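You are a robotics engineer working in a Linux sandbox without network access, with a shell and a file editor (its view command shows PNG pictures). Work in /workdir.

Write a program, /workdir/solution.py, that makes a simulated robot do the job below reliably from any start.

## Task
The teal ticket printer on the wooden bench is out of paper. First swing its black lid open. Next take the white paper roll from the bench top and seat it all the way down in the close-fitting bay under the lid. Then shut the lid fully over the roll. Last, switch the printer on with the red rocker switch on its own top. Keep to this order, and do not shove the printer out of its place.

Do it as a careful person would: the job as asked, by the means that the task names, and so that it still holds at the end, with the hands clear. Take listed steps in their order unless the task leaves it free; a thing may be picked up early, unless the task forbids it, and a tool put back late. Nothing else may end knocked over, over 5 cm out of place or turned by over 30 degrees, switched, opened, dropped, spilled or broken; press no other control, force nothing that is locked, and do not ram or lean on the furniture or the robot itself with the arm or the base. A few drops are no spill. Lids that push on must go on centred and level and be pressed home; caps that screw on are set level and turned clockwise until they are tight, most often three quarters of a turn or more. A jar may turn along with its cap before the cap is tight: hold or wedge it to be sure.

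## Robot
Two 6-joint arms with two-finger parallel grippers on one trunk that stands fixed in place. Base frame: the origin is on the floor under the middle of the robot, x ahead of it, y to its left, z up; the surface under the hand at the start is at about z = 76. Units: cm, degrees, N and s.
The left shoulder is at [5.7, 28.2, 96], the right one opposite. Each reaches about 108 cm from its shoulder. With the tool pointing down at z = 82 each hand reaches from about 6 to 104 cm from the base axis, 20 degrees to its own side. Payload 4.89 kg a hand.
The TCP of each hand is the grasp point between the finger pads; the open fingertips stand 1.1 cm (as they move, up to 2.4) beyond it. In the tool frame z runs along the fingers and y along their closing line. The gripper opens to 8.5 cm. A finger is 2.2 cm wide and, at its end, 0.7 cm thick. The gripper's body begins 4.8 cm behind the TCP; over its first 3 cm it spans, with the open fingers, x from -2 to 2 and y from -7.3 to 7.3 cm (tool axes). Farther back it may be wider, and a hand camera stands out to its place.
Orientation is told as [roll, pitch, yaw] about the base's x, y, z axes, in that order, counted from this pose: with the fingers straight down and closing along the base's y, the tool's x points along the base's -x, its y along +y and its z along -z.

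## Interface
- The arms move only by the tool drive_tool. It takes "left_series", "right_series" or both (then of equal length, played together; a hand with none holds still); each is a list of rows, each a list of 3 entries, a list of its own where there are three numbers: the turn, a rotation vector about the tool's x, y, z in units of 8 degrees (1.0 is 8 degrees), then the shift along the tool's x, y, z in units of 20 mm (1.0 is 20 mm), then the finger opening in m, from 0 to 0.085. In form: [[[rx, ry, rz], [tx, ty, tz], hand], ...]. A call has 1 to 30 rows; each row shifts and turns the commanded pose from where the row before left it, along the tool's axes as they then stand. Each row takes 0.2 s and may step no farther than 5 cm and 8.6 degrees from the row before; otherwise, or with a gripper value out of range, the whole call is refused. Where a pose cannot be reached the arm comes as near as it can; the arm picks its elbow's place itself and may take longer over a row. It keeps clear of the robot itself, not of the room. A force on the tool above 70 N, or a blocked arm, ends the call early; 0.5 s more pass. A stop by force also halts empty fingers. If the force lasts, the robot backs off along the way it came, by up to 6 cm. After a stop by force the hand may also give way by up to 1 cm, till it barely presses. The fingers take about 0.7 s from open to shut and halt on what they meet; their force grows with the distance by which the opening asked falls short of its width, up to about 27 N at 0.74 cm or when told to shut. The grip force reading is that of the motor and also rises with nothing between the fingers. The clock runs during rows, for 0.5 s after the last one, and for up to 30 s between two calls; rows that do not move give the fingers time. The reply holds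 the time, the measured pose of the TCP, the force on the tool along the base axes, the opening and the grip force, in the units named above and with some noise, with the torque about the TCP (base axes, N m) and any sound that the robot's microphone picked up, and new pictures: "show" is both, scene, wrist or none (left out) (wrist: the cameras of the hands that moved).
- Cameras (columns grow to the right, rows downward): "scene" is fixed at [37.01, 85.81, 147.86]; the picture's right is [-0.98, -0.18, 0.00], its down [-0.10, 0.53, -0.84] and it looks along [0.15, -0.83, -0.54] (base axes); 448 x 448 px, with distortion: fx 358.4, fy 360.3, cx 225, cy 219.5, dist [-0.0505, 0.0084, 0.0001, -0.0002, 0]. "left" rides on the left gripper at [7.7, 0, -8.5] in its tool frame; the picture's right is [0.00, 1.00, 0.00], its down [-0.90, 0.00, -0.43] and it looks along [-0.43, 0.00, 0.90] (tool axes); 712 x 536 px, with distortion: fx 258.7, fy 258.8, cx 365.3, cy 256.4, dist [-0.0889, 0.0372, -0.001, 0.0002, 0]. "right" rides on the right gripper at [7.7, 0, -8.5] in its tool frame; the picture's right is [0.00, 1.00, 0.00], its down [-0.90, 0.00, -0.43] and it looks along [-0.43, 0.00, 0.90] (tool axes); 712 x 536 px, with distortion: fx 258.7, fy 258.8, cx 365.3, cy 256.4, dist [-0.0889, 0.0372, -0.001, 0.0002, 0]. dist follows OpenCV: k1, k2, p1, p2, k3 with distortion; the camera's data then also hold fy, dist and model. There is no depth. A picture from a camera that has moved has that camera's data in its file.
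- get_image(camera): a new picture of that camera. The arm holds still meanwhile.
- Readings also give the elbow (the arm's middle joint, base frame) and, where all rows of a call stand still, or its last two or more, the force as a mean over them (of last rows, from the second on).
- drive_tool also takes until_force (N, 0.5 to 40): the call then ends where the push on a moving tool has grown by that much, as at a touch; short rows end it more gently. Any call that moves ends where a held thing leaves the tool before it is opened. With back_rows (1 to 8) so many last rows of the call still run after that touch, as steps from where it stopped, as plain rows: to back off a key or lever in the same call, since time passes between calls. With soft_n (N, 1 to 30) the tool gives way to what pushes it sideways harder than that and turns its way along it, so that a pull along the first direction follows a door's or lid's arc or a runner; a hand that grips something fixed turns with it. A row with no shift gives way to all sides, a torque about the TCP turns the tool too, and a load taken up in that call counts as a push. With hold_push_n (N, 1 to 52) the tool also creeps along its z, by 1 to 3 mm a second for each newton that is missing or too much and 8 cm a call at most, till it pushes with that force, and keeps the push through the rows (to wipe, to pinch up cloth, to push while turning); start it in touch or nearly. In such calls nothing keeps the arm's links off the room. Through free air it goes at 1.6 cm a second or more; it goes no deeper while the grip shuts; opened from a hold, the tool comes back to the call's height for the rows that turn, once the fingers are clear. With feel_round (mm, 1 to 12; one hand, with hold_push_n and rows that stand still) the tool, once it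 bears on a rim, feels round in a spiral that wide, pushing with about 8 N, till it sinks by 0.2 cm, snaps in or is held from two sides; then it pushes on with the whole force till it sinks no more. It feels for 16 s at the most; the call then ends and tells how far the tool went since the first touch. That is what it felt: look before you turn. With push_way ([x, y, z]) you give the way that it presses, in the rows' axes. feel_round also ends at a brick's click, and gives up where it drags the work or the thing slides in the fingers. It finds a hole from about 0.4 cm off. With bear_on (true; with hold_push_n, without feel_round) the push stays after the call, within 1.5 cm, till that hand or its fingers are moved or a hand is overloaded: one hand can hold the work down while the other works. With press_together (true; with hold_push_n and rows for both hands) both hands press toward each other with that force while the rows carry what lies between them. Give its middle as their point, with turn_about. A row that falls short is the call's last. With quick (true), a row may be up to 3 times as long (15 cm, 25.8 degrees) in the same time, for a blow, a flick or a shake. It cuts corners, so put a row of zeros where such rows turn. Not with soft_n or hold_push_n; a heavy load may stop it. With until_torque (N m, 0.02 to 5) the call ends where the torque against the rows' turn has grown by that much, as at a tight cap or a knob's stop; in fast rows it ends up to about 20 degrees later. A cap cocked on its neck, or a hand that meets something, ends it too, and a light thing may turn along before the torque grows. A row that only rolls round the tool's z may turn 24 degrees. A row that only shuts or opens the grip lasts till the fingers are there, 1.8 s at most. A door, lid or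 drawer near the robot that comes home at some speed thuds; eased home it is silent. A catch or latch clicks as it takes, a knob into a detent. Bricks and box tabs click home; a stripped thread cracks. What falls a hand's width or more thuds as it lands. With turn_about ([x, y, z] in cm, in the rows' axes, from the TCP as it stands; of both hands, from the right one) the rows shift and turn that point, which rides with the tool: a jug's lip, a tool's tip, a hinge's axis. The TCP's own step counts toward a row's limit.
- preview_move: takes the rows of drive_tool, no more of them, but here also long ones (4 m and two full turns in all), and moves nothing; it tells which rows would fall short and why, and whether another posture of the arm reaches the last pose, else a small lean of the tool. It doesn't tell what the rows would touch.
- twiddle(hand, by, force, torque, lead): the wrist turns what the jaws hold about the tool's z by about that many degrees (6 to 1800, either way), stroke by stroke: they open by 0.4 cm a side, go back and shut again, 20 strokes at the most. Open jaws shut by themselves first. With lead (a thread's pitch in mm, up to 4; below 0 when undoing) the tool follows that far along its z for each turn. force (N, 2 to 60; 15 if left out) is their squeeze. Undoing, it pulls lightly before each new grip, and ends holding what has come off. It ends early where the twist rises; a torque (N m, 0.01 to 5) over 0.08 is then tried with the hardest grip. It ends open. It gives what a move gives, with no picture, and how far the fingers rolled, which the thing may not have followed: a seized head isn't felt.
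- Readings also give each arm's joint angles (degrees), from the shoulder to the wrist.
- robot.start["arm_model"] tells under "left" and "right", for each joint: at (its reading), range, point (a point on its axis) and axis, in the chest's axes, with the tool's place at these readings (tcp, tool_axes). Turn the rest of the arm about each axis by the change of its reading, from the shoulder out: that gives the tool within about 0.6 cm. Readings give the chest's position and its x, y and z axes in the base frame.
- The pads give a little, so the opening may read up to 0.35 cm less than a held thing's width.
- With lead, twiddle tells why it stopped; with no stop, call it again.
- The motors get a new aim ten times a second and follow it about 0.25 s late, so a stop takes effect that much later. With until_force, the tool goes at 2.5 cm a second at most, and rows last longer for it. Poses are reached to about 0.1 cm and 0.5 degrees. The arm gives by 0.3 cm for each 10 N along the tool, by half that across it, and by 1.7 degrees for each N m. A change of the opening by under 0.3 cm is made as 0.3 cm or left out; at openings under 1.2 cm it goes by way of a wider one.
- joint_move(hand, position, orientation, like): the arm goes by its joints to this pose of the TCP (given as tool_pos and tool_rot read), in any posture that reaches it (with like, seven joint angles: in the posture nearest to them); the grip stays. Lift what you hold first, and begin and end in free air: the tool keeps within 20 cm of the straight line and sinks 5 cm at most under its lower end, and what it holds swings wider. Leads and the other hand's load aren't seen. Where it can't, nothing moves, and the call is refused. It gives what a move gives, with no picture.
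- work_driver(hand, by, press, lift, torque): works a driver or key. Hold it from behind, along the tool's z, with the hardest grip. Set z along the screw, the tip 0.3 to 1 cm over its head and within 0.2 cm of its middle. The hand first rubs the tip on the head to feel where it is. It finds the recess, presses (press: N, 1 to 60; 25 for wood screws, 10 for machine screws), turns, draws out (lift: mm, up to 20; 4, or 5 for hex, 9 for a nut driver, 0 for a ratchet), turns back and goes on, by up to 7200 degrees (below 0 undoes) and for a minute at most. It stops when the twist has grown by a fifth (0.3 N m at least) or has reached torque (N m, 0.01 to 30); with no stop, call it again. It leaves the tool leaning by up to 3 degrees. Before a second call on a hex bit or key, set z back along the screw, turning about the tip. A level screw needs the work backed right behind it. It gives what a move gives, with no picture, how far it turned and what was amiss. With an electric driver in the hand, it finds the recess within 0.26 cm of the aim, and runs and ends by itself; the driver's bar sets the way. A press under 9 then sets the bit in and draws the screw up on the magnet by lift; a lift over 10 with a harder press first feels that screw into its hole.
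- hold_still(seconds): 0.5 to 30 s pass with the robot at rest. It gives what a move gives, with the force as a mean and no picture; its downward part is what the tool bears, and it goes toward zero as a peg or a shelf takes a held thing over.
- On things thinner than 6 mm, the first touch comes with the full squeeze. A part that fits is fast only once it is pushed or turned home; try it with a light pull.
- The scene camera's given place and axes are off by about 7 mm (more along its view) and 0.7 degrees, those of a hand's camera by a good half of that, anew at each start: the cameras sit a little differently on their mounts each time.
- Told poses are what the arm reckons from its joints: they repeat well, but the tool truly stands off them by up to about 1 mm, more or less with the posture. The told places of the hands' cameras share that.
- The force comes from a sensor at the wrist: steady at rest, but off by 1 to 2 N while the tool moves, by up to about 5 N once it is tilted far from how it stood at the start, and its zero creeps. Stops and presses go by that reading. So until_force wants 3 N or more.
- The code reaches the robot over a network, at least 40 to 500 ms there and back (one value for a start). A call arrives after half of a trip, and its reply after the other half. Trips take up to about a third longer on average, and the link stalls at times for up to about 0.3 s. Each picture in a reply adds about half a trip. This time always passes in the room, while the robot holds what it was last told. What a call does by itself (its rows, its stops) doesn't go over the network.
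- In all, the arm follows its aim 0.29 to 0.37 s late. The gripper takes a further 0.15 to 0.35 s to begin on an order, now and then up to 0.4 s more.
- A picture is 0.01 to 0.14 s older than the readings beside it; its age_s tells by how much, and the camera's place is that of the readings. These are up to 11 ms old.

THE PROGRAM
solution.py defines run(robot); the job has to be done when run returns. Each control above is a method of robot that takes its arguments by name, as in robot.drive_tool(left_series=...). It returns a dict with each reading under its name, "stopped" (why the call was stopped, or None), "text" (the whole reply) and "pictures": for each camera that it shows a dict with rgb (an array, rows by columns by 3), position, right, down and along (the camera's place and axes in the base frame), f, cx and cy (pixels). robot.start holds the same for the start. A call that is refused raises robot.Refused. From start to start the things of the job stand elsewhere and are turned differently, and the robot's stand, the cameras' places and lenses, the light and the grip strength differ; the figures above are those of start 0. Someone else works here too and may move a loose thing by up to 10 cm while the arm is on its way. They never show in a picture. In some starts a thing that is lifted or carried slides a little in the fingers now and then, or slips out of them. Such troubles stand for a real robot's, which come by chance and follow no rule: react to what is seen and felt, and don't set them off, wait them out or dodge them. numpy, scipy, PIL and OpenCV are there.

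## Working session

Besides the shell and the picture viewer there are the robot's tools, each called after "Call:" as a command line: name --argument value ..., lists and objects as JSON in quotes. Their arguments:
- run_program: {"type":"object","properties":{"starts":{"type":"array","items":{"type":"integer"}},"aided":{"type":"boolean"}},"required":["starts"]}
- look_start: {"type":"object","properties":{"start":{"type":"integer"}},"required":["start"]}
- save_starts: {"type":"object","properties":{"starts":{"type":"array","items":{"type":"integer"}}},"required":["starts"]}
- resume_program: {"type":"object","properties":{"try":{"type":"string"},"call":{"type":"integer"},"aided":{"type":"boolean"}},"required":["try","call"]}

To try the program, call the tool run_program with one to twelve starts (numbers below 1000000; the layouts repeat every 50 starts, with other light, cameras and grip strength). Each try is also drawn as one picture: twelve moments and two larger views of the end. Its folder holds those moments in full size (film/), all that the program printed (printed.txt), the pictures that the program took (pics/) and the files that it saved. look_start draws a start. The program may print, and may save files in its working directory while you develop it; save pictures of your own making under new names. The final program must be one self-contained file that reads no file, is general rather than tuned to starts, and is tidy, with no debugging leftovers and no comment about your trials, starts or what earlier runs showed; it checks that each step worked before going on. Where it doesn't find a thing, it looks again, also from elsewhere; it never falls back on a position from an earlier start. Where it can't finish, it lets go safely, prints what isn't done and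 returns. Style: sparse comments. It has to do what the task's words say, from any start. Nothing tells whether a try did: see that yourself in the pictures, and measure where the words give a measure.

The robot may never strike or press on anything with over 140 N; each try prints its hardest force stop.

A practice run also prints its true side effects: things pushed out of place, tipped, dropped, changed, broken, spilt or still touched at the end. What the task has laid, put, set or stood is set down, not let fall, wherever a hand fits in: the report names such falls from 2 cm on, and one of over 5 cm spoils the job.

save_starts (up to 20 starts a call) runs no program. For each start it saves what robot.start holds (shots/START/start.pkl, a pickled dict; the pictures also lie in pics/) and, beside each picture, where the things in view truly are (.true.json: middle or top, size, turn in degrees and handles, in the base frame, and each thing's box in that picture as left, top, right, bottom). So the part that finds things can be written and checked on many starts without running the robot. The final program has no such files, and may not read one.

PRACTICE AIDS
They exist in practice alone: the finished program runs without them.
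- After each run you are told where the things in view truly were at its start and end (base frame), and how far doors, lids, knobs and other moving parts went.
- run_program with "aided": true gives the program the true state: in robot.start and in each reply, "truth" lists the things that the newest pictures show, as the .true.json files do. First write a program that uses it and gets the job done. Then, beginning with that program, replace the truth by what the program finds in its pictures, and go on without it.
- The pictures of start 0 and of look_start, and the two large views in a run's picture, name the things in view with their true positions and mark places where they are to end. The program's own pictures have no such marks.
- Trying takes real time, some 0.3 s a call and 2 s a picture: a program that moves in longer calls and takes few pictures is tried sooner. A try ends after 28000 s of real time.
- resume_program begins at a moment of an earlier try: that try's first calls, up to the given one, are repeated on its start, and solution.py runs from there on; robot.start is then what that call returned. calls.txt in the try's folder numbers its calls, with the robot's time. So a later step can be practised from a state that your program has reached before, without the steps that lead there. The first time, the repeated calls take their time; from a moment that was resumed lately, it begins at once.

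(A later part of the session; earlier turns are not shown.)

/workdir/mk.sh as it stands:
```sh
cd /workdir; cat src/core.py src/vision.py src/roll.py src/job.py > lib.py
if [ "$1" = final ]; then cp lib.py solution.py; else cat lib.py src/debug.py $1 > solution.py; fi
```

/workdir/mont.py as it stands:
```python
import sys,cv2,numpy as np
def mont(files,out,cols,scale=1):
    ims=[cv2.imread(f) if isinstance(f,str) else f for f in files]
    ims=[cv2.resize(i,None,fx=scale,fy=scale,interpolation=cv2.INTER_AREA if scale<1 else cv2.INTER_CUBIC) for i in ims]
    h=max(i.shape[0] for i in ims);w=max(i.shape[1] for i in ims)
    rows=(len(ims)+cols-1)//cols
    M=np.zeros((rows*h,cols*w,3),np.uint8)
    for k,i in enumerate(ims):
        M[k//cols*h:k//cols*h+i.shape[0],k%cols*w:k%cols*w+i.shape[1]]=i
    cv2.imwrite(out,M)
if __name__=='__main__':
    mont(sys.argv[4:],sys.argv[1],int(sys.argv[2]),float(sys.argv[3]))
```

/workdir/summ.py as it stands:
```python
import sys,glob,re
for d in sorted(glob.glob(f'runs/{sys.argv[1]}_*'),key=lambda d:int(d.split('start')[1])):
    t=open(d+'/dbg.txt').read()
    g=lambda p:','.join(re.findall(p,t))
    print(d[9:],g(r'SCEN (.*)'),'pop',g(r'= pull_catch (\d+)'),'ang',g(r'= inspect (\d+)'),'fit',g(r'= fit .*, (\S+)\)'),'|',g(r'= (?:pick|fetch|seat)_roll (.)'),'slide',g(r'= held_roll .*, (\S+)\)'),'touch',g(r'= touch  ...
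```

```bash
cd /workdir && python summ.py 031 | cut -c1-200; cp -r src src_bak_031; sh mk.sh final; wc solution.py; awk 'length>120' solution.py; python -m pyflakes solution.py 2>&1 | head; grep -n "open(\|pickle\|dbg\|truth\|print(" solution.py; sed -n '/^LOOKOUTS/,$p' solution.py
```

```text
start138 lay pop 4 ang 97,97,97,97,9,1 fit 0.99,1.00,0.99,1.00,1.00,1.00,0.97,0.98,0.96 | T,F,T,F,T,T,T slide -0.02,-0.03 touch 0.29,0.39,0.00,-0.01,0.11,-0.09 F 6,9,6,9,12 |   
start139 drop2 pop 3 ang 98,98,98,8,1 fit 0.23,1.00,0.98,0.97,0.85,0.70 | T,T,F,T,T,T slide 0.04,-0.04,0.70 touch 0.43,0.38,-0.01,-0.01,0.12,-0.14 F 6,9,12,16,6 |   
start150 move1 pop 5 ang 98,98,8,1 fit 1.00,0.08,1.00,0.98,0.91 | T,T,T slide 0.03,0.04 touch 0.30,0.41,0.01,0.02,0.14,-0.11 F 6,9,12,16,22,6,9 |   
start151 move1 pop 4 ang 98,99,3,0 fit 1.00,0.15,1.00,1.00,0.95 | T,T,T slide -0.03,-0.06 touch 0.22,0.41,0.01,0.01,0.15,-0.10 F 6,9,12,16,6,9 |   
start152 lay pop 6 ang 97,97,97,99,8,1 fit 0.99,1.00,0.97,0.99,0.99,1.00,0.99,0.98,0.92 | T,F,T,F,T,T,T slide -0.02,-0.06 touch 0.42,0.43,0.02,-0.00,0.12,-0.11 F 6,9,12,16,6 |   
start153 drop1 pop 5 ang 98,98,99,8,2 fit 1.00,0.99,0.98,0.99,0.97,0.97 | T,F,T,T,T slide -0.01,-0.00 touch 0.52,0.40,0.00,-0.00,0.11,-0.14 F 6,9,12,16,6,9,12 |   
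  970  5090 42650 solution.py
python3.13: No module named pyflakes
967:            print(f'Stopped: {trouble}. Not done: {", ".join(name for name, _ in steps[i:])}.')
970:    print('The roll is seated, the lid shut and the printer on.')
LOOKOUTS = [((50, 20, 110), 0, 15), ((45, 10, 110), -80, 20), ((70, 15, 112), 0, 20),
            ((42, -18, 112), -70, 25), ((70, -12, 112), -30, 20), ((45, 35, 110), 50, 20)]
STANDBY = np.array([55, -15, 120.0]), tool(30, 55)
PARKED = np.array([48, -12, 156.0]), tool(20, 60)
PARKED_SHOULDER = np.array([0, -33.0])
LEFT_ARM_AXIS = np.array([6, 42, 0.0])
CAMERA = np.array([7.7, 0, -8.5])
OPEN, AJAR = 99, 20
ROLL_LEAN, LYING_LEAN = 25, 35
FAR, NEAR = 18, 6

# In the printer's frame
LID_SPOT, DECK_SPOT, ON_SPOT = (-9.3, 0, 0.5), (-16.2, 0.4, -0.6), (-14.4, 4, 0)
BAY_FLOOR = (-6.9, 0, -8.2)


def bearing(vector):
    return np.degrees(np.arctan2(vector[1], vector[0]))


def on_fingertip(point, axes):
    """The TCP's place when the lowest corner of the shut fingers is on the point."""
    return point - axes @ [-1.1 * np.sign(axes[2, 0]), 0, 2.4]


def backed(pose, distance):
    pos, axes = pose
    return pos - distance * axes[:, 2], axes


def grasps(roll):
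    """Poses that grip the roll, the best first."""
    if roll.standing:
        outward = bearing(roll.centre - LEFT_ARM_AXIS)
        return [(roll.centre + turn(Z, outward + swerve) @ [-0.3, 0, height], tool(outward + swerve, lean))
                for lean, height in ((ROLL_LEAN, 2.9), (45, 1.8)) for swerve in (0, 35, -35)]
    top = roll.axes[:, 2]
    return [(roll.centre + end + 0.3 * Z, tool(bearing(-end), LYING_LEAN)) for end in (top, -top)]


class Job:
    """The left hand does the work; the right one holds the printer down while its catch is pulled open."""

    def __init__(self, robot):
        self.robot = robot
        self.hand, self.helper = Arm(robot, 'left'), Arm(robot, 'right')
        self.first_views = [View(picture, None if camera == 'scene' else 8.5)
                            for camera, picture in robot.start['pictures'].items()]
        self.mount = np.zeros(6)
        self.bench = 76.0
        self.lid = 0
        self.printer = self.overview = self.grip = None

    # Looking

    def look(self, *path, **options):
        if path:
            self.hand.go(*path, **options)
        return View(self.hand.picture(), self.hand.width, self.mount)

    def views_around(self):
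        self.helper.go(PARKED)
        yield View(self.robot.get_image(camera='scene')['pictures']['scene'])
        for pos, yaw, lean in LOOKOUTS:
            pose = np.array(pos, float), tool(yaw, lean)
            if self.hand.reaches(pose):
                yield self.look(pose, opening=8.5)

    def facing(self, lean):
        return tool(self.printer.yaw, lean, 180)

    def sideways(self, lean):
        return tool(self.printer.yaw - 90, lean)

    def hub(self):
        """A pose over the printer from which the wrist can turn to all others."""
        return self.printer.at(-15, 0, 13), self.sideways(15)

    def find_printer(self):
        for view in itertools.chain(self.first_views, self.views_around()):
            rating, self.printer = spot_printer(view, self.bench)
            if rating > 0.3 and self.measure_printer():
                return
        raise Failed('the printer was not found')

    def measure_printer(self):
        front = self.printer.at(-17, 0, 11), tool(self.printer.yaw, 10)
        if not self.hand.reaches(front):
            return False
        views = [self.look(front)]
        rating, self.printer = spot_printer(views[0], self.bench)
        if rating < 0.3:
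            return False
        printer = self.printer
        views.append(self.look((printer.at(-10, -3, 9), self.sideways(15))))
        views.append(self.look((printer.at(-18, 0, 11), self.facing(15))))
        if printer.survey(views, 0.5)[1] < 0.6:
            self.hand.go(self.hub())
            return False
        printer.origin[2] += self.touch(LID_SPOT, self.facing(15))
        self.hand.nudge(3 * Z)
        self.bench = printer.origin[2] - Printer.HINGE_HEIGHT
        self.mount, _ = printer.survey(views, 0.01)
        return True

    def inspect(self, *path):
        """Looks down on the printer from in front, for its place and its lid's angle."""
        for _ in range(3):
            self.overview = view = self.look(*path, (self.printer.at(-15, 0, 18), self.facing(25)), opening=8.5)
            if self.printer.track(view, self.printer.lid_angle(view)[0]) > 0.75:
                self.lid, _ = self.printer.lid_angle(view)
                return
            rating, printer = max((spot_printer(view, self.bench, angle) for angle in (0, OPEN)), key=rating_of)
            if rating > 0.3:
                self.printer, path = printer, ()
        raise Failed('the printer is no longer seen')

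    # Touching

    def touch(self, spot, axes):
        """Feels for a spot on the printer with shut fingers; returns how much higher it is than expected."""
        hand, pos = self.hand, on_fingertip(self.printer.at(*spot), axes)
        hand.go((pos + 4 * Z, axes), opening=0)
        hand.go((pos + 1.2 * Z, axes), step=1.5)
        if not hand.feel(pos - 1.5 * Z, 3, 0.2):
            raise Failed('the printer is not felt where it was seen')
        return hand.pos[2] - pos[2]

    def press(self, spot, axes, home):
        """Presses a spot harder and harder, till a light touch finds that it stays down at the height `home`."""
        hand, pos = self.hand, on_fingertip(self.printer.at(*spot), axes)
        forces = [6, 9, 12, 16, 22, 28, 34, 40]
        while (height := self.touch(spot, axes)) > home and forces:
            while forces and hand.pos[2] > pos[2] + home:
                hand.nudge(-4 * Z, 0.2, until_force=forces.pop(0))
        hand.nudge(4 * Z, 2)
        return height <= home

    # The lid

    def pinch(self, angle, back=0.0, up=0.0):
        """The pose that holds the lid's tab at this angle of the lid."""
        axes = self.facing(np.interp(angle, [40, 97], [15, 45]))
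        return self.printer.at(-11.55, 0, 1.8, lid=angle) - axes @ [-0.6 - up, 0, 1.64 + back], axes

    def straddle_tab(self, angle):
        """Returns the lid's angle then: over a raised lid the fingers reach across its edge and draw it in."""
        hand = self.hand
        if angle < 60:
            hand.go(self.pinch(angle, 3), opening=6, step=2)
            hand.follow([self.pinch(angle)], 0.5, until_force=6)
            return angle
        beyond = min(angle + 3, 101)
        hand.go(self.pinch(beyond, 5, 0.9), opening=6)
        hand.follow([self.pinch(beyond, 0, 0.9)], 0.5, until_force=6)
        hand.follow([self.pinch(angle - 5)], 0.4, until_force=8)
        return angle - 5

    def grip_tab(self):
        return abs(self.hand.jaws(0) - 4) < 0.5

    def swing_lid(self, start, end):
        angles = np.linspace(start, end, int(abs(end - start) / 3.5) + 2)[1:]
        self.hand.follow([self.pinch(angle) for angle in angles], 1.2)

    def leave_tab(self):
        hand = self.hand
        hand.jaws(6)
        hand.go((hand.pos + hand.axes @ [0.7, 0, -2], hand.axes), backed(hand.pose, 6), step=1.5)

    def hold_printer(self, force):
        helper, axes = self.helper, tool(self.printer.yaw + 40, 55)
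        pos = on_fingertip(self.printer.at(*DECK_SPOT), axes)
        helper.go(STANDBY, backed((pos + 2 * Z, axes), 10), opening=0)
        helper.go((pos + Z, axes), step=2)
        if not helper.feel(pos - Z):
            raise Failed('the printer is not felt where it was seen')
        helper.send(helper.still(5), hold_push_n=force, push_way=(axes.T @ -Z).tolist(), bear_on=True)

    def release_printer(self):
        helper = self.helper
        helper.nudge(5 * Z, 2)
        helper.aim = helper.pose
        helper.go(backed(helper.pose, 15), STANDBY)

    def pull_catch(self):
        """Lifts the tab a degree at a time till the lid comes along. Returns its angle, or 0."""
        hand = self.hand
        for angle in range(1, 16):
            if not hand.follow([self.pinch(angle)]) or hand.width < 3.4:
                break
            if angle > 2 and hand.pos[2] > self.pinch(angle)[0][2] - 0.25:
                return angle
        return 0

    def open_lid(self):
        for push in (25, 35, 45, 45):
            latched = self.lid < AJAR
            angle = self.straddle_tab(0 if latched else self.lid)
            if latched:
                self.hold_printer(push)
            if self.grip_tab():
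                angle = self.pull_catch() if latched else angle
                if angle:
                    self.swing_lid(angle, OPEN)
            self.leave_tab()
            if latched:
                self.release_printer()
            self.inspect()
            if self.lid > OPEN - 7:
                self.helper.go(PARKED)
                return
        raise Failed('the lid does not open')

    def shut_lid(self):
        for _ in range(4):
            if self.lid > AJAR:
                angle = self.straddle_tab(self.lid)
                if self.grip_tab():
                    self.swing_lid(angle, 3.5)
                self.leave_tab()
            elif self.press(LID_SPOT, self.facing(15), 0.12):
                return
            self.inspect()
        raise Failed('the lid does not shut')

    # The roll

    def see_roll(self, view, fallen_rating=0.9):
        """The roll on the bench, upright or fallen, or upright on the printer, or None."""
        def on_printer(point):
            x, y, _ = self.printer.local(point)
            return -18 < x < 0 and abs(y) < 7

        def on_bench(point):
            return 5 < point[0] < 115 and abs(point[1]) < 80 and not on_printer(point)

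        for floor, plausible in ((self.bench, on_bench), (self.printer.at(*DECK_SPOT)[2], on_printer)):
            rating, roll = spot_roll(view, standing_guesses(view, floor), plausible)
            if rating > 0.55:
                return roll
        if view.jaws is None:  # from the far scene camera, flat white things pass for a fallen roll
            return None
        rating, roll = spot_roll(view, fallen_guesses(view, self.bench), on_bench)
        return roll if rating > fallen_rating else None

    def find_roll(self, views):
        fresh, again = itertools.tee(itertools.chain(views, self.views_around()))
        for views, fallen_rating in ((fresh, 0.9), (again, 0.8)):
            for view in views:
                if roll := self.see_roll(view, fallen_rating):
                    return roll
        raise Failed('the roll was not found')

    def can_grasp(self, pose):
        """Whether the hand gets there from the arm's side, clear of the other arm and of the printer."""
        (pos, axes), (wrist, _) = pose, backed(pose, 40)
        backward = axes[:2, 2] @ unit((pos - LEFT_ARM_AXIS)[:2]) < -0.17
        near_helper = np.linalg.norm(wrist[:2] - PARKED_SHOULDER) < 22
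        x, y, z = self.printer.local(pos + axes @ CAMERA)
        near_printer = -23 < x < 5 and abs(y) < 11 and z < 3
        return not (backward or near_helper or near_printer) and bool(self.hand.route(backed(pose, FAR), pose))

    def pick_roll(self, roll, choice):
        """Closes in on the roll, looking again at each stage; tells whether it is in the hand."""
        hand, back = self.hand, FAR
        for _ in range(9):
            if back == FAR:
                options = [i for i, pose in enumerate(grasps(roll)) if self.can_grasp(pose)]
                if not options:
                    raise Failed('the roll is out of reach')
                option = options[choice % len(options)]
                hand.go(backed(grasps(roll)[option], FAR), opening=8.5)
            elif not hand.follow([backed(grasps(roll)[option], back)], 0.5, until_force=5):
                break
            view = self.look()
            seen, share = roll.fitted(view)
            if share < 0.55 or (back == FAR and not roll.standing and seen.likeness(view) < 0.5):
                seen = self.see_roll(view)
                if seen is None:
                    break
            moved = np.linalg.norm(seen.centre - roll.centre) > (3 if back == FAR else 0.7)
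            turned = seen.axes[:, 2] @ roll.axes[:, 2] < 0.9
            roll = seen
            if moved or turned:
                self.back_off()
                back = FAR
            elif back:
                back = NEAR if back == FAR else 0
            elif self.grip_roll():
                self.grip = (roll.centre - hand.pos) @ hand.axes, hand.axes.T @ roll.axes
                return True
            else:
                break
        return False

    def grip_roll(self):
        return abs(self.hand.jaws(0) - 6.3) < 0.35

    def back_off(self):
        hand = self.hand
        hand.jaws(8.5)
        distance = (self.bench + 20 - hand.pos[2]) / -hand.axes[2, 2]
        if distance > 0:
            pos, axes = backed(hand.pose, min(distance, 9))
            hand.go((pos, axes), (np.r_[pos[:2], self.bench + 20], axes), step=2)

    def held_roll(self, view):
        """The roll as seen in the hand, or None, and how far it has slid."""
        hand, (offset, axes) = self.hand, self.grip
        gripped = hand.pos + hand.axes @ offset
        guesses = [Roll(gripped - slide * Z, hand.axes @ axes) for slide in (0, 0.7, 1.4, 2.1)]
        roll, share = max((guess.fitted(view, held=True) for guess in guesses), key=lambda fit: fit[1])
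        return roll if share > 0.6 else None, gripped[2] - roll.centre[2]

    def carry(self, *path, step):
        return self.hand.travel(*path, step=step) and self.hand.width > 5.5

    def staging(self, height):
        return np.r_[self.printer.at(-34, 0, 0)[:2], height]

    def fetch_roll(self):
        """Carries the roll low over the bench to the front of the printer; tells whether it got there, upright.

        A fallen one is stood up there, or, if held by its bottom, laid so that its top can be taken next.
        """
        hand, top = self.hand, self.grip[1][:, 2]
        rise, across = (hand.axes @ top)[2], self.printer.yaw + 60
        upright, lean = rise > 0.7, np.degrees(np.arccos(-hand.axes[2, 2]))
        lifted = hand.pos + (3.5 if upright else 4.5) * Z
        path = [(self.staging(lifted[2]), self.sideways(lean) if upright else tool(across, lean))]
        if not upright and (top[2] < 0 or rise < -0.7):
            path.append((path[0][0], tool(across, lean - 90)))
        return self.carry((lifted, hand.axes), step=1) and self.carry(*path, step=2.5) and upright

    def set_down(self):
        """Lowers the roll till it touches and lets go; returns it as it would then rest on the bench."""
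        hand, (offset, axes) = self.hand, self.grip
        hand.feel(hand.pos - 25 * Z, 5, 0.4)
        self.grip = None
        hand.jaws(6.9)
        roll = Roll(hand.pos + hand.axes @ offset, hand.axes @ axes)
        roll.centre[2] = self.bench + (Roll.HALF if roll.standing else Roll.RADIUS)
        return roll

    def seat_roll(self):
        """Lowers the roll into the bay, if it still sits well in the hand; tells whether it was left there."""
        hand, printer, axes = self.hand, self.printer, self.sideways(ROLL_LEAN)
        roll, slide = self.held_roll(self.look())
        if roll is None or slide > 1 or np.linalg.norm(rotvec(axes.T @ hand.axes)) > 3:
            return False
        over = printer.at(-6.9, 0.3, 8.5)
        if not self.carry((printer.at(-27, 0.3, 8.5), axes), (over, axes), step=2):
            return False
        view = self.look()
        roll, _ = self.held_roll(view)
        if roll is None or printer.track(view, self.lid) < 0.5:
            return False
        seat = printer.at(*BAY_FLOOR) + Roll.HALF * Z + hand.pos - roll.centre
        if not self.carry((np.r_[seat[:2], over[2]], axes), step=1):
            return False
        hand.feel(seat - Z, 6, 0.4)
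        down = hand.pos[2] < seat[2] + 1.5
        if down:
            self.grip = None
            hand.jaws(6.9)
        hand.feel(np.r_[hand.pos[:2], over[2]], 8, 0.5)
        return down

    def is_seated(self):
        """Whether the bay holds something white with the roll's outline at the height of its floor."""
        printer, view = self.printer, self.overview
        inside = view.colours(printer.origin + grid(range(-10, -2), (-1.5, 0, 1.5), -1.6) @ printer.axes.T)
        deck = view.colours(printer.origin + grid((-17, -13), (-1, 0, 1, 2), -0.6) @ printer.axes.T)
        if np.mean(inside.min(1) > 1.1 * np.median(deck[:, 1])) < 0.25:
            return False
        floor = printer.at(*BAY_FLOOR)
        rating, _ = spot_roll(view, standing_guesses(view, floor[2]),
                              lambda point: np.linalg.norm((point - floor)[:2]) < 3.5)
        lying = (Roll(printer.at(x, 0, BAY_FLOOR[2] + Roll.RADIUS), printer.axes @ turn(axis, 90))
                 for x in (-8, -6.6, -5.2) for axis in (X, Y))
        return rating > 0.55 or any(roll.fitted(view)[1] > 0.8 for roll in lying)

    def put_aside(self):
        """Sets the roll down in front of the printer for a new grip; returns it, or None if the hand has lost it."""
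        if not self.grip_roll():
            return None
        self.carry((self.staging(self.hand.pos[2]), self.hand.axes), step=2)
        return self.set_down() if self.grip_roll() else None

    def load_roll(self):
        views, roll, misses = self.first_views, None, 0
        for _ in range(10):
            self.hand.go(self.hub())
            if self.pick_roll(roll or self.find_roll(views), misses):
                placed = self.fetch_roll() and self.seat_roll()
                roll, misses = None if placed else self.put_aside(), 0
            else:
                roll, misses = None, misses + 1
            self.grip = None
            self.back_off()
            views = [self.look()]
            self.inspect(self.hub())
            if self.is_seated():
                return
            views.append(self.overview)
        raise Failed('the roll could not be seated')

    # The switch

    def switch_on(self):
        """The rocker is on when its far end stands less than 0.6 cm over the deck."""
        axes = self.facing(30)
        deck = self.touch(DECK_SPOT, axes)
        self.hand.nudge(2.5 * Z)
        if not self.press(ON_SPOT, axes, deck):
            raise Failed('the rocker does not stay on')
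        self.inspect()
        if self.lid > AJAR:
            raise Failed('the lid has come open again')

    def let_go(self):
        if self.grip is not None:
            self.set_down()
        for arm in (self.hand, self.helper):
            arm.aim = arm.pose
            if arm.width > 1:
                arm.jaws(min(arm.width + 0.6, 8.5))
            if arm.pos[2] < self.bench + 30:
                arm.feel(arm.pos + 10 * Z, 10, 0.5)


def run(robot):
    job = Job(robot)
    steps = [('find the printer', job.find_printer), ('open the lid', job.open_lid), ('seat the roll', job.load_roll),
             ('shut the lid', job.shut_lid), ('switch the printer on', job.switch_on)]
    for i, (_, step) in enumerate(steps):
        try:
            step()
        except (Failed, robot.Refused) as trouble:
            print(f'Stopped: {trouble}. Not done: {", ".join(name for name, _ in steps[i:])}.')
            job.let_go()
            return
    print('The roll is seated, the lid shut and the printer on.')
```

Call:
run_program --starts '[1003,1004,1007,1011,1013,1015,1020,1023,1024,1034,1038,1009]'

```text
start 1003: the program ran to its end; ended at 228 s after 161 calls; force stops 0; side effects: none; picture: runs/032_start1003/film.png
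truly, at the start (base frame, cm): printer lid middle [88.8, 24.6, 85.4], turned to -0.0 degrees (shut 0.0, open 100.0); ticket roll middle [27.8, -27.0, 79.4], turned 117.0 degrees; printer switch middle [79.0, 26.1, 85.0], turned to 9.0 degrees (shut 9.0, open -9.0); stock card middle [52.5, -10.0, 76.0], turned -87.0 degrees; rubber stamp middle [67.0, -14.5, 79.9], turned 0.0 degrees; small glitter penguin middle [34.1, -40.0, 88.6], turned -90.0 degrees; print key middle [80.9, 19.4, 84.9], slid to -0.0 (shut 0.0, open 0.2); ink pad middle [65.0, -3.0, 76.8], turned -90.0 degrees
truly, at the end (base frame, cm): printer lid middle [88.9, 24.7, 85.4], turned to -0.0 degrees (shut 0.0, open 100.0); ticket roll middle [88.2, 24.6, 80.6], turned 63.0 degrees; printer switch middle [79.2, 26.2, 85.0], turned to -9.0 degrees (shut 9.0, open -9.0); print key middle [81.0, 19.4, 84.9], slid to -0.0 (shut 0.0, open 0.2); ticket printer middle [84.7, 23.6, 80.4], turned -74.0 degrees; ticket printer plug middle [108.8, 23.5, 90.0], turned -90.0 degrees; ticket printer cord middle [102.5, 23.1, 80.8]; data cable middle [90.4, 42.4, 76.5]; turntable switch middle [76.9, -3.0, 78.8], turned to 9.0 degrees (shut 9.0, open -9.0); turntable plate middle [90.0, -3.0, 80.0], turned to -0.0 degrees (shut 0.0, open 360.0); display turntable middle [87.5, -3.0, 77.7], turned -90.0 degrees; ink pad middle [65.0, -3.0, 76.8], turned -90.0 degrees; price checker plug middle [108.8, 51.0, 90.0], turned -90.0 degrees; price checker switch middle [99.2, 55.5, 80.7], turned to 9.0 degrees (shut 9.0, open -9.0)
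truly, parts that move: printer lid turns from 0 (shut) to 100 (open) degrees: -0 at the start, -0 to 100 on the way, -0 at the end; printer switch turns from 9 (shut) to -9 (open) degrees: 9 at the start, -9 to 9 on the way, -9 at the end; print key slides from 0 (shut) to 2 (open) mm: -0 at the start, -0 to -0 on the way, -0 at the end; turntable switch turns from 9 (shut) to -9 (open) degrees: 9 at the start, 9 to 9 on the way, 9 at the end; turntable plate turns from 0 (shut) to 360 (open) degrees: -0 at the start, -0 to -0 on the way, -0 at the end; price checker switch turns from 9 (shut) to -9 (open) degrees: 9 at the start, 9 to 9 on the way, 9 at the end
The roll is seated, the lid shut and the printer on.

start 1004: the program ran to its end; ended at 196 s after 126 calls; force stops 0; side effects: none; picture: runs/032_start1004/film.png
truly, at the start (base frame, cm): printer lid middle [93.8, 14.6, 85.4], turned to -0.0 degrees (shut 0.0, open 100.0); ticket roll middle [30.5, -12.2, 79.4], turned 111.0 degrees; printer roll bay top [93.4, 14.5, 77.2], turned -75.0 degrees; printer switch middle [84.0, 16.1, 85.0], turned to 9.0 degrees (shut 9.0, open -9.0)
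truly, at the end (base frame, cm): printer lid middle [93.8, 14.6, 85.4], turned to -0.0 degrees (shut 0.0, open 100.0); ticket roll middle [93.0, 14.4, 80.6], turned 101.0 degrees; printer switch middle [84.1, 16.2, 85.0], turned to -9.0 degrees (shut 9.0, open -9.0); print key middle [85.9, 9.4, 84.9], slid to -0.0 (shut 0.0, open 0.2); ticket printer middle [89.6, 13.5, 80.4], turned -75.0 degrees; ticket printer plug middle [113.8, 13.5, 90.0], turned -90.0 degrees; ticket printer cord middle [107.4, 13.0, 80.9]; data cable middle [95.4, 32.3, 76.5]; turntable switch middle [81.9, -13.0, 78.8], turned to 9.0 degrees (shut 9.0, open -9.0); turntable plate middle [95.0, -13.0, 80.0], turned to -0.0 degrees (shut 0.0, open 360.0); display turntable middle [92.5, -13.0, 77.7], turned -90.0 degrees; ink pad middle [70.0, -13.0, 76.8], turned -90.0 degrees; price checker plug middle [113.8, 41.0, 90.0], turned -90.0 degrees; price checker switch middle [104.2, 45.5, 80.7], turned to 9.0 degrees (shut 9.0, open -9.0)
truly, parts that move: printer lid turns from 0 (shut) to 100 (open) degrees: -0 at the start, -0 to 100 on the way, -0 at the end; printer switch turns from 9 (shut) to -9 (open) degrees: 9 at the start, -9 to 9 on the way, -9 at the end; print key slides from 0 (shut) to 2 (open) mm: -0 at the start, -0 to -0 on the way, -0 at the end; turntable switch turns from 9 (shut) to -9 (open) degrees: 9 at the start, 9 to 9 on the way, 9 at the end; turntable plate turns from 0 (shut) to 360 (open) degrees: -0 at the start, -0 to -0 on the way, -0 at the end; price checker switch turns from 9 (shut) to -9 (open) degrees: 9 at the start, 9 to 9 on the way, 9 at the end; left cupboard door turns from 0 (shut) to 100 (open) degrees: 0 at the start, 0 to 0 on the way,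 0 at the end
The roll is seated, the lid shut and the printer on.

start 1007: the program ran to its end; ended at 186 s after 130 calls; force stops 0; side effects: none; picture: runs/032_start1007/film.png
truly, at the start (base frame, cm): printer lid middle [88.8, 19.6, 85.4], turned to -0.0 degrees (shut 0.0, open 100.0); ticket roll middle [38.1, -28.5, 79.4], turned 51.0 degrees; printer switch middle [79.0, 21.1, 85.0], turned to 9.0 degrees (shut 9.0, open -9.0); print key middle [80.9, 14.4, 84.9], slid to -0.0 (shut 0.0, open 0.2); ticket printer middle [84.6, 18.5, 80.4], turned -75.0 degrees; rubber stamp middle [67.0, -19.5, 79.9], turned 0.0 degrees; stock card middle [52.5, -15.0, 76.0], turned -87.0 degrees; ink pad middle [65.0, -8.0, 76.8], turned -90.0 degrees; data cable middle [90.4, 37.3, 76.5]
truly, at the end (base frame, cm): printer lid middle [88.9, 19.9, 85.4], turned to -0.0 degrees (shut 0.0, open 100.0); ticket roll middle [88.0, 19.7, 80.6], turned 43.0 degrees; printer switch middle [79.1, 21.2, 85.0], turned to -9.0 degrees (shut 9.0, open -9.0); print key middle [81.1, 14.4, 84.9], slid to -0.0 (shut 0.0, open 0.2); ticket printer middle [84.8, 18.6, 80.4], turned -74.0 degrees; ticket printer plug middle [108.8, 18.5, 90.0], turned -90.0 degrees; ticket printer cord middle [102.5, 18.3, 80.8]; data cable middle [90.3, 37.4, 76.5]; turntable switch middle [76.9, -8.0, 78.8], turned to 9.0 degrees (shut 9.0, open -9.0); turntable plate middle [90.0, -8.0, 80.0], turned to -0.0 degrees (shut 0.0, open 360.0); display turntable middle [87.5, -8.0, 77.7], turned -90.0 degrees; ink pad middle [65.0, -8.0, 76.8], turned -90.0 degrees; price checker plug middle [108.8, 46.0, 90.0], turned -90.0 degrees; price checker switch middle [99.2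, 50.5, 80.7], turned to 9.0 degrees (shut 9.0, open -9.0)
truly, parts that move: printer lid turns from 0 (shut) to 100 (open) degrees: -0 at the start, -0 to 99.3 on the way, -0 at the end; printer switch turns from 9 (shut) to -9 (open) degrees: 9 at the start, -9 to 9 on the way, -9 at the end; print key slides from 0 (shut) to 2 (open) mm: -0 at the start, -0 to -0 on the way, -0 at the end; turntable switch turns from 9 (shut) to -9 (open) degrees: 9 at the start, 9 to 9 on the way, 9 at the end; turntable plate turns from 0 (shut) to 360 (open) degrees: -0 at the start, -0 to -0 on the way, -0 at the end; price checker switch turns from 9 (shut) to -9 (open) degrees: 9 at the start, 9 to 9 on the way, 9 at the end
The roll is seated, the lid shut and the printer on.

start 1011: the program ran to its end; ended at 212 s after 137 calls; force stops 0; side effects: none; picture: runs/032_start1011/film.png
truly, at the start (base frame, cm): printer lid middle [88.8, 14.6, 85.4], turned to -0.0 degrees (shut 0.0, open 100.0); ticket roll middle [51.0, -6.6, 79.4], turned -98.0 degrees; printer switch middle [79.0, 16.1, 85.0], turned to 9.0 degrees (shut 9.0, open -9.0); stock card middle [52.5, -20.0, 76.0], turned -87.0 degrees; rubber stamp middle [67.0, -24.5, 79.9], turned 0.0 degrees; ink pad middle [65.0, -13.0, 76.8], turned -90.0 degrees; turntable switch middle [76.9, -13.0, 78.8], turned to 9.0 degrees (shut 9.0, open -9.0)
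truly, at the end (base frame, cm): printer lid middle [88.8, 14.6, 85.4], turned to -0.0 degrees (shut 0.0, open 100.0); ticket roll middle [88.1, 14.4, 80.6], turned -125.0 degrees; printer switch middle [79.1, 16.1, 85.0], turned to -9.0 degrees (shut 9.0, open -9.0); print key middle [80.9, 9.4, 84.9], slid to -0.0 (shut 0.0, open 0.2); ticket printer middle [84.7, 13.5, 80.4], turned -75.0 degrees; ticket printer plug middle [108.8, 13.5, 90.0], turned -90.0 degrees; ticket printer cord middle [102.5, 13.0, 80.8]; data cable middle [90.4, 32.3, 76.5]; turntable switch middle [76.9, -13.0, 78.8], turned to 9.0 degrees (shut 9.0, open -9.0); turntable plate middle [90.0, -13.0, 80.0], turned to -0.0 degrees (shut 0.0, open 360.0); display turntable middle [87.5, -13.0, 77.7], turned -90.0 degrees; ink pad middle [65.0, -13.0, 76.8], turned -90.0 degrees; price checker plug middle [108.8, 41.0, 90.0], turned -90.0 degrees; price checker switch middle [99.2, 45.5, 80.7], turned to 9.0 degrees (shut 9.0, open -9.0)
truly, parts that move: printer lid turns from 0 (shut) to 100 (open) degrees: -0 at the start, -0 to 100 on the way, -0 at the end; printer switch turns from 9 (shut) to -9 (open) degrees: 9 at the start, -9 to 9 on the way, -9 at the end; turntable switch turns from 9 (shut) to -9 (open) degrees: 9 at the start, 9 to 9 on the way, 9 at the end; print key slides from 0 (shut) to 2 (open) mm: -0 at the start, -0 to -0 on the way, -0 at the end; turntable plate turns from 0 (shut) to 360 (open) degrees: -0 at the start, -0 to -0 on the way, -0 at the end; price checker switch turns from 9 (shut) to -9 (open) degrees: 9 at the start, 9 to 9 on the way, 9 at the end
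The roll is seated, the lid shut and the printer on.

start 1013: the program ran to its end; ended at 176 s after 123 calls; force stops 0; side effects: none; picture: runs/032_start1013/film.png
truly, at the start (base frame, cm): printer lid middle [88.8, 9.6, 85.4], turned to -0.0 degrees (shut 0.0, open 100.0); ticket roll middle [34.3, -41.6, 79.4], turned -36.0 degrees; printer switch middle [79.0, 11.1, 85.0], turned to 9.0 degrees (shut 9.0, open -9.0)
truly, at the end (base frame, cm): printer lid middle [88.8, 9.6, 85.4], turned to -0.0 degrees (shut 0.0, open 100.0); ticket roll middle [88.1, 9.3, 80.6], turned -39.0 degrees; printer switch middle [79.1, 11.1, 85.0], turned to -9.0 degrees (shut 9.0, open -9.0); print key middle [80.9, 4.4, 84.9], slid to -0.0 (shut 0.0, open 0.2); ticket printer middle [84.6, 8.5, 80.4], turned -75.0 degrees; ticket printer plug middle [108.8, 8.5, 90.0], turned -90.0 degrees; ticket printer cord middle [102.4, 8.0, 80.9]; data cable middle [90.4, 27.3, 76.5]; turntable switch middle [76.9, -18.0, 78.8], turned to 9.0 degrees (shut 9.0, open -9.0); turntable plate middle [90.0, -18.0, 80.0], turned to -0.0 degrees (shut 0.0, open 360.0); display turntable middle [87.5, -18.0, 77.7], turned -90.0 degrees; ink pad middle [65.0, -18.0, 76.8], turned -90.0 degrees; price checker plug middle [108.8, 36.0, 90.0], turned -90.0 degrees; price checker switch middle [99.2, 40.5, 80.7], turned to 9.0 degrees (shut 9.0, open -9.0)
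truly, parts that move: printer lid turns from 0 (shut) to 100 (open) degrees: -0 at the start, -0 to 99.1 on the way, -0 at the end; printer switch turns from 9 (shut) to -9 (open) degrees: 9 at the start, -9 to 9 on the way, -9 at the end; print key slides from 0 (shut) to 2 (open) mm: -0 at the start, -0 to -0 on the way, -0 at the end; turntable switch turns from 9 (shut) to -9 (open) degrees: 9 at the start, 9 to 9 on the way, 9 at the end; turntable plate turns from 0 (shut) to 360 (open) degrees: -0 at the start, -0 to -0 on the way, -0 at the end; price checker switch turns from 9 (shut) to -9 (open) degrees: 9 at the start, 9 to 9 on the way, 9 at the end
The roll is seated, the lid shut and the printer on.

start 1015: the program ran to its end; ended at 202 s after 125 calls; force stops 0; side effects: none; picture: runs/032_start1015/film.png
truly, at the start (base frame, cm): printer lid middle [93.8, 9.6, 85.4], turned to -0.0 degrees (shut 0.0, open 100.0); ticket roll middle [41.4, -35.5, 79.4], turned 45.0 degrees; printer switch middle [84.0, 11.1, 85.0], turned to 9.0 degrees (shut 9.0, open -9.0); stock card middle [57.5, -25.0, 76.0], turned -87.0 degrees; small glitter penguin middle [39.1, -55.0, 88.6], turned -90.0 degrees; rubber stamp middle [72.0, -29.5, 79.9], turned 0.0 degrees
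truly, at the end (base frame, cm): printer lid middle [93.9, 9.6, 85.4], turned to -0.0 degrees (shut 0.0, open 100.0); ticket roll middle [93.2, 9.3, 80.6], turned 36.0 degrees; printer switch middle [84.1, 11.1, 85.0], turned to -9.0 degrees (shut 9.0, open -9.0); print key middle [86.0, 4.4, 84.9], slid to -0.0 (shut 0.0, open 0.2); ticket printer middle [89.7, 8.5, 80.4], turned -75.0 degrees; ticket printer plug middle [113.8, 8.5, 90.0], turned -90.0 degrees; ticket printer cord middle [107.5, 8.0, 80.8]; data cable middle [95.5, 27.3, 76.5]; turntable switch middle [81.9, -18.0, 78.8], turned to 9.0 degrees (shut 9.0, open -9.0); turntable plate middle [95.0, -18.0, 80.0], turned to -0.0 degrees (shut 0.0, open 360.0); display turntable middle [92.5, -18.0, 77.7], turned -90.0 degrees; ink pad middle [70.0, -18.0, 76.8], turned -90.0 degrees; price checker plug middle [113.8, 36.0, 90.0], turned -90.0 degrees; price checker switch middle [104.2, 40.5, 80.7], turned to 9.0 degrees (shut 9.0, open -9.0)
truly, parts that move: printer lid turns from 0 (shut) to 100 (open) degrees: -0 at the start, -0 to 100 on the way, -0 at the end; printer switch turns from 9 (shut) to -9 (open) degrees: 9 at the start, -9 to 9 on the way, -9 at the end; print key slides from 0 (shut) to 2 (open) mm: -0 at the start, -0 to -0 on the way, -0 at the end; turntable switch turns from 9 (shut) to -9 (open) degrees: 9 at the start, 9 to 9 on the way, 9 at the end; turntable plate turns from 0 (shut) to 360 (open) degrees: -0 at the start, -0 to -0 on the way, -0 at the end; price checker switch turns from 9 (shut) to -9 (open) degrees: 9 at the start, 9 to 9 on the way, 9 at the end
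The roll is seated, the lid shut and the printer on.

start 1020: the program ran to its end; ended at 214 s after 128 calls; force stops 0; side effects: none; picture: runs/032_start1020/film.png
truly, at the start (base frame, cm): printer lid middle [88.8, 14.6, 85.4], turned to -0.0 degrees (shut 0.0, open 100.0); ticket roll middle [40.9, -30.1, 79.4], turned -8.0 degrees; printer switch middle [79.0, 16.1, 85.0], turned to 9.0 degrees (shut 9.0, open -9.0); rubber stamp middle [67.0, -24.5, 79.9], turned 0.0 degrees; stock card middle [52.5, -20.0, 76.0], turned -87.0 degrees; ink pad middle [65.0, -13.0, 76.8], turned -90.0 degrees; turntable switch middle [76.9, -13.0, 78.8], turned to 9.0 degrees (shut 9.0, open -9.0); print key middle [80.9, 9.3, 84.9], slid to -0.0 (shut 0.0, open 0.2); framed joy sign middle [73.6, -47.0, 77.5], turned -90.0 degrees; small glitter penguin middle [34.1, -50.0, 88.6], turned -90.0 degrees; ticket printer middle [84.6, 13.5, 80.4], turned -75.0 degrees
truly, at the end (base frame, cm): printer lid middle [88.8, 14.7, 85.4], turned to -0.0 degrees (shut 0.0, open 100.0); ticket roll middle [88.0, 14.5, 80.6], turned -13.0 degrees; printer switch middle [79.1, 16.1, 85.0], turned to -9.0 degrees (shut 9.0, open -9.0); print key middle [81.0, 9.4, 84.9], slid to -0.0 (shut 0.0, open 0.2); ticket printer middle [84.7, 13.6, 80.4], turned -74.0 degrees; ticket printer plug middle [108.8, 13.5, 90.0], turned -90.0 degrees; ticket printer cord middle [102.5, 13.1, 80.8]; data cable middle [90.4, 32.4, 76.5]; turntable switch middle [76.9, -13.0, 78.8], turned to 9.0 degrees (shut 9.0, open -9.0); turntable plate middle [90.0, -13.0, 80.0], turned to -0.0 degrees (shut 0.0, open 360.0); display turntable middle [87.5, -13.0, 77.7],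 turned -90.0 degrees; ink pad middle [65.0, -13.0, 76.8], turned -90.0 degrees; price checker plug middle [108.8, 41.0, 90.0], turned -90.0 degrees; price checker switch middle [99.2, 45.5, 80.7], turned to 9.0 degrees (shut 9.0, open -9.0)
truly, parts that move: printer lid turns from 0 (shut) to 100 (open) degrees: -0 at the start, -0 to 98.9 on the way, -0 at the end; printer switch turns from 9 (shut) to -9 (open) degrees: 9 at the start, -9 to 9 on the way, -9 at the end; turntable switch turns from 9 (shut) to -9 (open) degrees: 9 at the start, 9 to 9 on the way, 9 at the end; print key slides from 0 (shut) to 2 (open) mm: -0 at the start, -0 to -0 on the way, -0 at the end; turntable plate turns from 0 (shut) to 360 (open) degrees: -0 at the start, -0 to -0 on the way, -0 at the end; price checker switch turns from 9 (shut) to -9 (open) degrees: 9 at the start, 9 to 9 on the way, 9 at the end
The roll is seated, the lid shut and the printer on.

start 1023: the program ran to its end; ended at 181 s after 124 calls; force stops 0; side effects: none; picture: runs/032_start1023/film.png
truly, at the start (base frame, cm): printer lid middle [93.8, 9.6, 85.4], turned to -0.0 degrees (shut 0.0, open 100.0); ticket roll middle [45.4, -37.4, 79.4], turned -57.0 degrees; printer switch middle [84.0, 11.1, 85.0], turned to 9.0 degrees (shut 9.0, open -9.0); stock card middle [57.5, -25.0, 76.0], turned -87.0 degrees
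truly, at the end (base frame, cm): printer lid middle [93.9, 9.7, 85.4], turned to -0.0 degrees (shut 0.0, open 100.0); ticket roll middle [93.2, 9.4, 80.6], turned -66.0 degrees; printer switch middle [84.1, 11.1, 85.0], turned to -9.0 degrees (shut 9.0, open -9.0); print key middle [86.0, 4.4, 84.9], slid to -0.0 (shut 0.0, open 0.2); ticket printer middle [89.7, 8.5, 80.4], turned -74.0 degrees; ticket printer plug middle [113.8, 8.5, 90.0], turned -90.0 degrees; ticket printer cord middle [107.5, 8.1, 80.8]; data cable middle [95.4, 27.3, 76.5]; turntable switch middle [81.9, -18.0, 78.8], turned to 9.0 degrees (shut 9.0, open -9.0); turntable plate middle [95.0, -18.0, 80.0], turned to -0.0 degrees (shut 0.0, open 360.0); display turntable middle [92.5, -18.0, 77.7], turned -90.0 degrees; ink pad middle [70.0, -18.0, 76.8], turned -90.0 degrees; price checker plug middle [113.8, 36.0, 90.0], turned -90.0 degrees; price checker switch middle [104.2, 40.5, 80.7], turned to 9.0 degrees (shut 9.0, open -9.0)
truly, parts that move: printer lid turns from 0 (shut) to 100 (open) degrees: -0 at the start, -0 to 100 on the way, -0 at the end; printer switch turns from 9 (shut) to -9 (open) degrees: 9 at the start, -9 to 9 on the way, -9 at the end; print key slides from 0 (shut) to 2 (open) mm: -0 at the start, -0 to -0 on the way, -0 at the end; turntable switch turns from 9 (shut) to -9 (open) degrees: 9 at the start, 9 to 9 on the way, 9 at the end; turntable plate turns from 0 (shut) to 360 (open) degrees: -0 at the start, -0 to -0 on the way, -0 at the end; price checker switch turns from 9 (shut) to -9 (open) degrees: 9 at the start, 9 to 9 on the way, 9 at the end
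The roll is seated, the lid shut and the printer on.

start 1024: the program ran to its end; ended at 203 s after 127 calls; force stops 0; side effects: none; picture: runs/032_start1024/film.png
truly, at the start (base frame, cm): printer lid middle [93.8, 14.6, 85.4], turned to -0.0 degrees (shut 0.0, open 100.0); ticket roll middle [34.7, -36.9, 79.4], turned -95.0 degrees; printer switch middle [84.0, 16.1, 85.0], turned to 9.0 degrees (shut 9.0, open -9.0); stock card middle [57.5, -20.0, 76.0], turned -87.0 degrees
truly, at the end (base frame, cm): printer lid middle [93.9, 14.7, 85.4], turned to -0.0 degrees (shut 0.0, open 100.0); ticket roll middle [93.1, 14.5, 80.6], turned -99.0 degrees; printer switch middle [84.1, 16.1, 85.0], turned to -9.0 degrees (shut 9.0, open -9.0); print key middle [86.0, 9.4, 84.9], slid to -0.0 (shut 0.0, open 0.2); ticket printer middle [89.7, 13.5, 80.4], turned -75.0 degrees; ticket printer plug middle [113.8, 13.5, 90.0], turned -90.0 degrees; ticket printer cord middle [107.5, 13.0, 80.8]; data cable middle [95.4, 32.3, 76.5]; turntable switch middle [81.9, -13.0, 78.8], turned to 9.0 degrees (shut 9.0, open -9.0); turntable plate middle [95.0, -13.0, 80.0], turned to -0.0 degrees (shut 0.0, open 360.0); display turntable middle [92.5, -13.0, 77.7], turned -90.0 degrees; ink pad middle [70.0, -13.0, 76.8], turned -90.0 degrees; price checker plug middle [113.8, 41.0, 90.0], turned -90.0 degrees; price checker switch middle [104.2, 45.5, 80.7], turned to 9.0 degrees (shut 9.0, open -9.0)
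truly, parts that move: printer lid turns from 0 (shut) to 100 (open) degrees: -0 at the start, -0 to 100 on the way, -0 at the end; printer switch turns from 9 (shut) to -9 (open) degrees: 9 at the start, -9 to 9 on the way, -9 at the end; print key slides from 0 (shut) to 2 (open) mm: -0 at the start, -0 to -0 on the way, -0 at the end; turntable switch turns from 9 (shut) to -9 (open) degrees: 9 at the start, 9 to 9 on the way, 9 at the end; turntable plate turns from 0 (shut) to 360 (open) degrees: -0 at the start, -0 to -0 on the way, -0 at the end; price checker switch turns from 9 (shut) to -9 (open) degrees: 9 at the start, 9 to 9 on the way, 9 at the end
The roll is seated, the lid shut and the printer on.

start 1034: the program ran to its end; ended at 192 s after 129 calls; force stops 0; side effects: none; picture: runs/032_start1034/film.png
truly, at the start (base frame, cm): printer lid middle [88.8, 19.6, 85.4], turned to -0.0 degrees (shut 0.0, open 100.0); ticket roll middle [25.0, -6.6, 79.4], turned 160.0 degrees; printer switch middle [79.0, 21.1, 85.0], turned to 9.0 degrees (shut 9.0, open -9.0); ink pad middle [65.0, -8.0, 76.8], turned -90.0 degrees; stock card middle [52.5, -15.0, 76.0], turned -87.0 degrees; rubber stamp middle [67.0, -19.5, 79.9], turned 0.0 degrees; turntable switch middle [76.9, -8.0, 78.8], turned to 9.0 degrees (shut 9.0, open -9.0); print key middle [80.9, 14.4, 84.9], slid to -0.0 (shut 0.0, open 0.2)
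truly, at the end (base frame, cm): printer lid middle [88.9, 19.8, 85.4], turned to -0.0 degrees (shut 0.0, open 100.0); ticket roll middle [88.1, 19.6, 80.6], turned 155.0 degrees; printer switch middle [79.1, 21.2, 85.0], turned to -9.0 degrees (shut 9.0, open -9.0); print key middle [81.0, 14.4, 84.9], slid to -0.0 (shut 0.0, open 0.2); ticket printer middle [84.7, 18.6, 80.4], turned -74.0 degrees; ticket printer plug middle [108.8, 18.5, 90.0], turned -90.0 degrees; ticket printer cord middle [102.5, 18.2, 80.8]; data cable middle [90.4, 37.4, 76.5]; turntable switch middle [76.9, -8.0, 78.8], turned to 9.0 degrees (shut 9.0, open -9.0); turntable plate middle [90.0, -8.0, 80.0], turned to -0.0 degrees (shut 0.0, open 360.0); display turntable middle [87.5, -8.0, 77.7], turned -90.0 degrees; ink pad middle [65.0, -8.0, 76.8], turned -90.0 degrees; price checker plug middle [108.8, 46.0, 90.0], turned -90.0 degrees; price checker switch middle [99.2, 50.5, 80.7], turned to 9.0 degrees (shut 9.0, open -9.0)
truly, parts that move: printer lid turns from 0 (shut) to 100 (open) degrees: -0 at the start, -0 to 100 on the way, -0 at the end; printer switch turns from 9 (shut) to -9 (open) degrees: 9 at the start, -9 to 9 on the way, -9 at the end; turntable switch turns from 9 (shut) to -9 (open) degrees: 9 at the start, 9 to 9 on the way, 9 at the end; print key slides from 0 (shut) to 2 (open) mm: -0 at the start, -0 to -0 on the way, -0 at the end; turntable plate turns from 0 (shut) to 360 (open) degrees: -0 at the start, -0 to -0 on the way, -0 at the end; price checker switch turns from 9 (shut) to -9 (open) degrees: 9 at the start, 9 to 9 on the way, 9 at the end; left cupboard door turns from 0 (shut) to 100 (open) degrees: 0 at the start, 0 to 0 on the way, 0 at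 the end
The roll is seated, the lid shut and the printer on.

start 1038: the program ran to its end; ended at 189 s after 123 calls; force stops 0; side effects: none; picture: runs/032_start1038/film.png
truly, at the start (base frame, cm): printer lid middle [93.8, 14.6, 85.4], turned to -0.0 degrees (shut 0.0, open 100.0); ticket roll middle [36.6, -24.7, 79.4], turned -179.0 degrees; printer switch middle [84.0, 16.1, 85.0], turned to 9.0 degrees (shut 9.0, open -9.0); stock card middle [57.5, -20.0, 76.0], turned -87.0 degrees; ink pad middle [70.0, -13.0, 76.8], turned -90.0 degrees; rubber stamp middle [72.0, -24.5, 79.9], turned 0.0 degrees
truly, at the end (base frame, cm): printer lid middle [93.9, 14.6, 85.4], turned to -0.0 degrees (shut 0.0, open 100.0); ticket roll middle [93.2, 14.3, 80.6], turned 171.0 degrees; printer switch middle [84.1, 16.1, 85.0], turned to -9.0 degrees (shut 9.0, open -9.0); print key middle [85.9, 9.4, 84.9], slid to -0.0 (shut 0.0, open 0.2); ticket printer middle [89.7, 13.5, 80.4], turned -75.0 degrees; ticket printer plug middle [113.8, 13.5, 90.0], turned -90.0 degrees; ticket printer cord middle [107.5, 13.0, 80.8]; data cable middle [95.4, 32.3, 76.5]; turntable switch middle [81.9, -13.0, 78.8], turned to 9.0 degrees (shut 9.0, open -9.0); turntable plate middle [95.0, -13.0, 80.0], turned to -0.0 degrees (shut 0.0, open 360.0); display turntable middle [92.5, -13.0, 77.7], turned -90.0 degrees; ink pad middle [70.0, -13.0, 76.8], turned -90.0 degrees; price checker plug middle [113.8, 41.0, 90.0], turned -90.0 degrees; price checker switch middle [104.2, 45.5, 80.7], turned to 9.0 degrees (shut 9.0, open -9.0)
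truly, parts that move: printer lid turns from 0 (shut) to 100 (open) degrees: -0 at the start, -0 to 100 on the way, -0 at the end; printer switch turns from 9 (shut) to -9 (open) degrees: 9 at the start, -9 to 9 on the way, -9 at the end; print key slides from 0 (shut) to 2 (open) mm: -0 at the start, -0 to -0 on the way, -0 at the end; turntable switch turns from 9 (shut) to -9 (open) degrees: 9 at the start, 9 to 9 on the way, 9 at the end; turntable plate turns from 0 (shut) to 360 (open) degrees: -0 at the start, -0 to -0 on the way, -0 at the end; price checker switch turns from 9 (shut) to -9 (open) degrees: 9 at the start, 9 to 9 on the way, 9 at the end
The roll is seated, the lid shut and the printer on.

start 1009: the program ran to its end; ended at 206 s after 129 calls; force stops 0; side effects: none; picture: runs/032_start1009/film.png
truly, at the start (base frame, cm): printer lid middle [88.8, 14.6, 85.4], turned to -0.0 degrees (shut 0.0, open 100.0); ticket roll middle [46.3, -7.0, 79.4], turned 85.0 degrees; printer switch middle [79.0, 16.1, 85.0], turned to 9.0 degrees (shut 9.0, open -9.0); stock card middle [52.5, -20.0, 76.0], turned -87.0 degrees; rubber stamp middle [67.0, -24.5, 79.9], turned 0.0 degrees; ink pad middle [65.0, -13.0, 76.8], turned -90.0 degrees; turntable switch middle [76.9, -13.0, 78.8], turned to 9.0 degrees (shut 9.0, open -9.0)
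truly, at the end (base frame, cm): printer lid middle [88.9, 14.7, 85.4], turned to -0.0 degrees (shut 0.0, open 100.0); ticket roll middle [88.1, 14.4, 80.6], turned 62.0 degrees; printer switch middle [79.1, 16.1, 85.0], turned to -9.0 degrees (shut 9.0, open -9.0); print key middle [81.0, 9.4, 84.9], slid to -0.0 (shut 0.0, open 0.2); ticket printer middle [84.7, 13.6, 80.4], turned -74.0 degrees; ticket printer plug middle [108.8, 13.5, 90.0], turned -90.0 degrees; ticket printer cord middle [102.5, 13.1, 80.8]; data cable middle [90.4, 32.4, 76.5]; turntable switch middle [76.9, -13.0, 78.8], turned to 9.0 degrees (shut 9.0, open -9.0); turntable plate middle [90.0, -13.0, 80.0], turned to -0.0 degrees (shut 0.0, open 360.0); display turntable middle [87.5, -13.0, 77.7], turned -90.0 degrees; ink pad middle [65.0, -13.0, 76.8], turned -90.0 degrees; price checker plug middle [108.8, 41.0, 90.0], turned -90.0 degrees; price checker switch middle [99.2, 45.5, 80.7], turned to 9.0 degrees (shut 9.0, open -9.0)
truly, parts that move: printer lid turns from 0 (shut) to 100 (open) degrees: -0 at the start, -0 to 98.5 on the way, -0 at the end; printer switch turns from 9 (shut) to -9 (open) degrees: 9 at the start, -9 to 9 on the way, -9 at the end; turntable switch turns from 9 (shut) to -9 (open) degrees: 9 at the start, 9 to 9 on the way, 9 at the end; print key slides from 0 (shut) to 2 (open) mm: -0 at the start, -0 to -0 on the way, -0 at the end; turntable plate turns from 0 (shut) to 360 (open) degrees: -0 at the start, -0 to -0 on the way, -0 at the end; price checker switch turns from 9 (shut) to -9 (open) degrees: 9 at the start, 9 to 9 on the way, 9 at the end
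The roll is seated, the lid shut and the printer on.
```

```bash
cd /workdir && ls runs/032_start1003/pics/*_left.png | xargs -n1 basename | xargs; ls runs/032_start1011/pics/*_left.png | xargs -n1 basename | xargs; python mont.py v/m.png 4 .55 $(ls runs/032_start1003/pics/*_left.png | sed -n 6,17p)
```

```text
000_left.png 004_left.png 008_left.png 011_left.png 050_left.png 065_left.png 068_left.png 070_left.png 078_left.png 090_left.png 093_left.png 105_left.png 108_left.png 110_left.png 117_left.png 121_left.png 132_left.png 135_left.png 149_left.png 189_left.png
000_left.png 004_left.png 008_left.png 011_left.png 050_left.png 066_left.png 077_left.png 080_left.png 082_left.png 090_left.png 093_left.png 105_left.png 109_left.png 123_left.png 165_left.png
```

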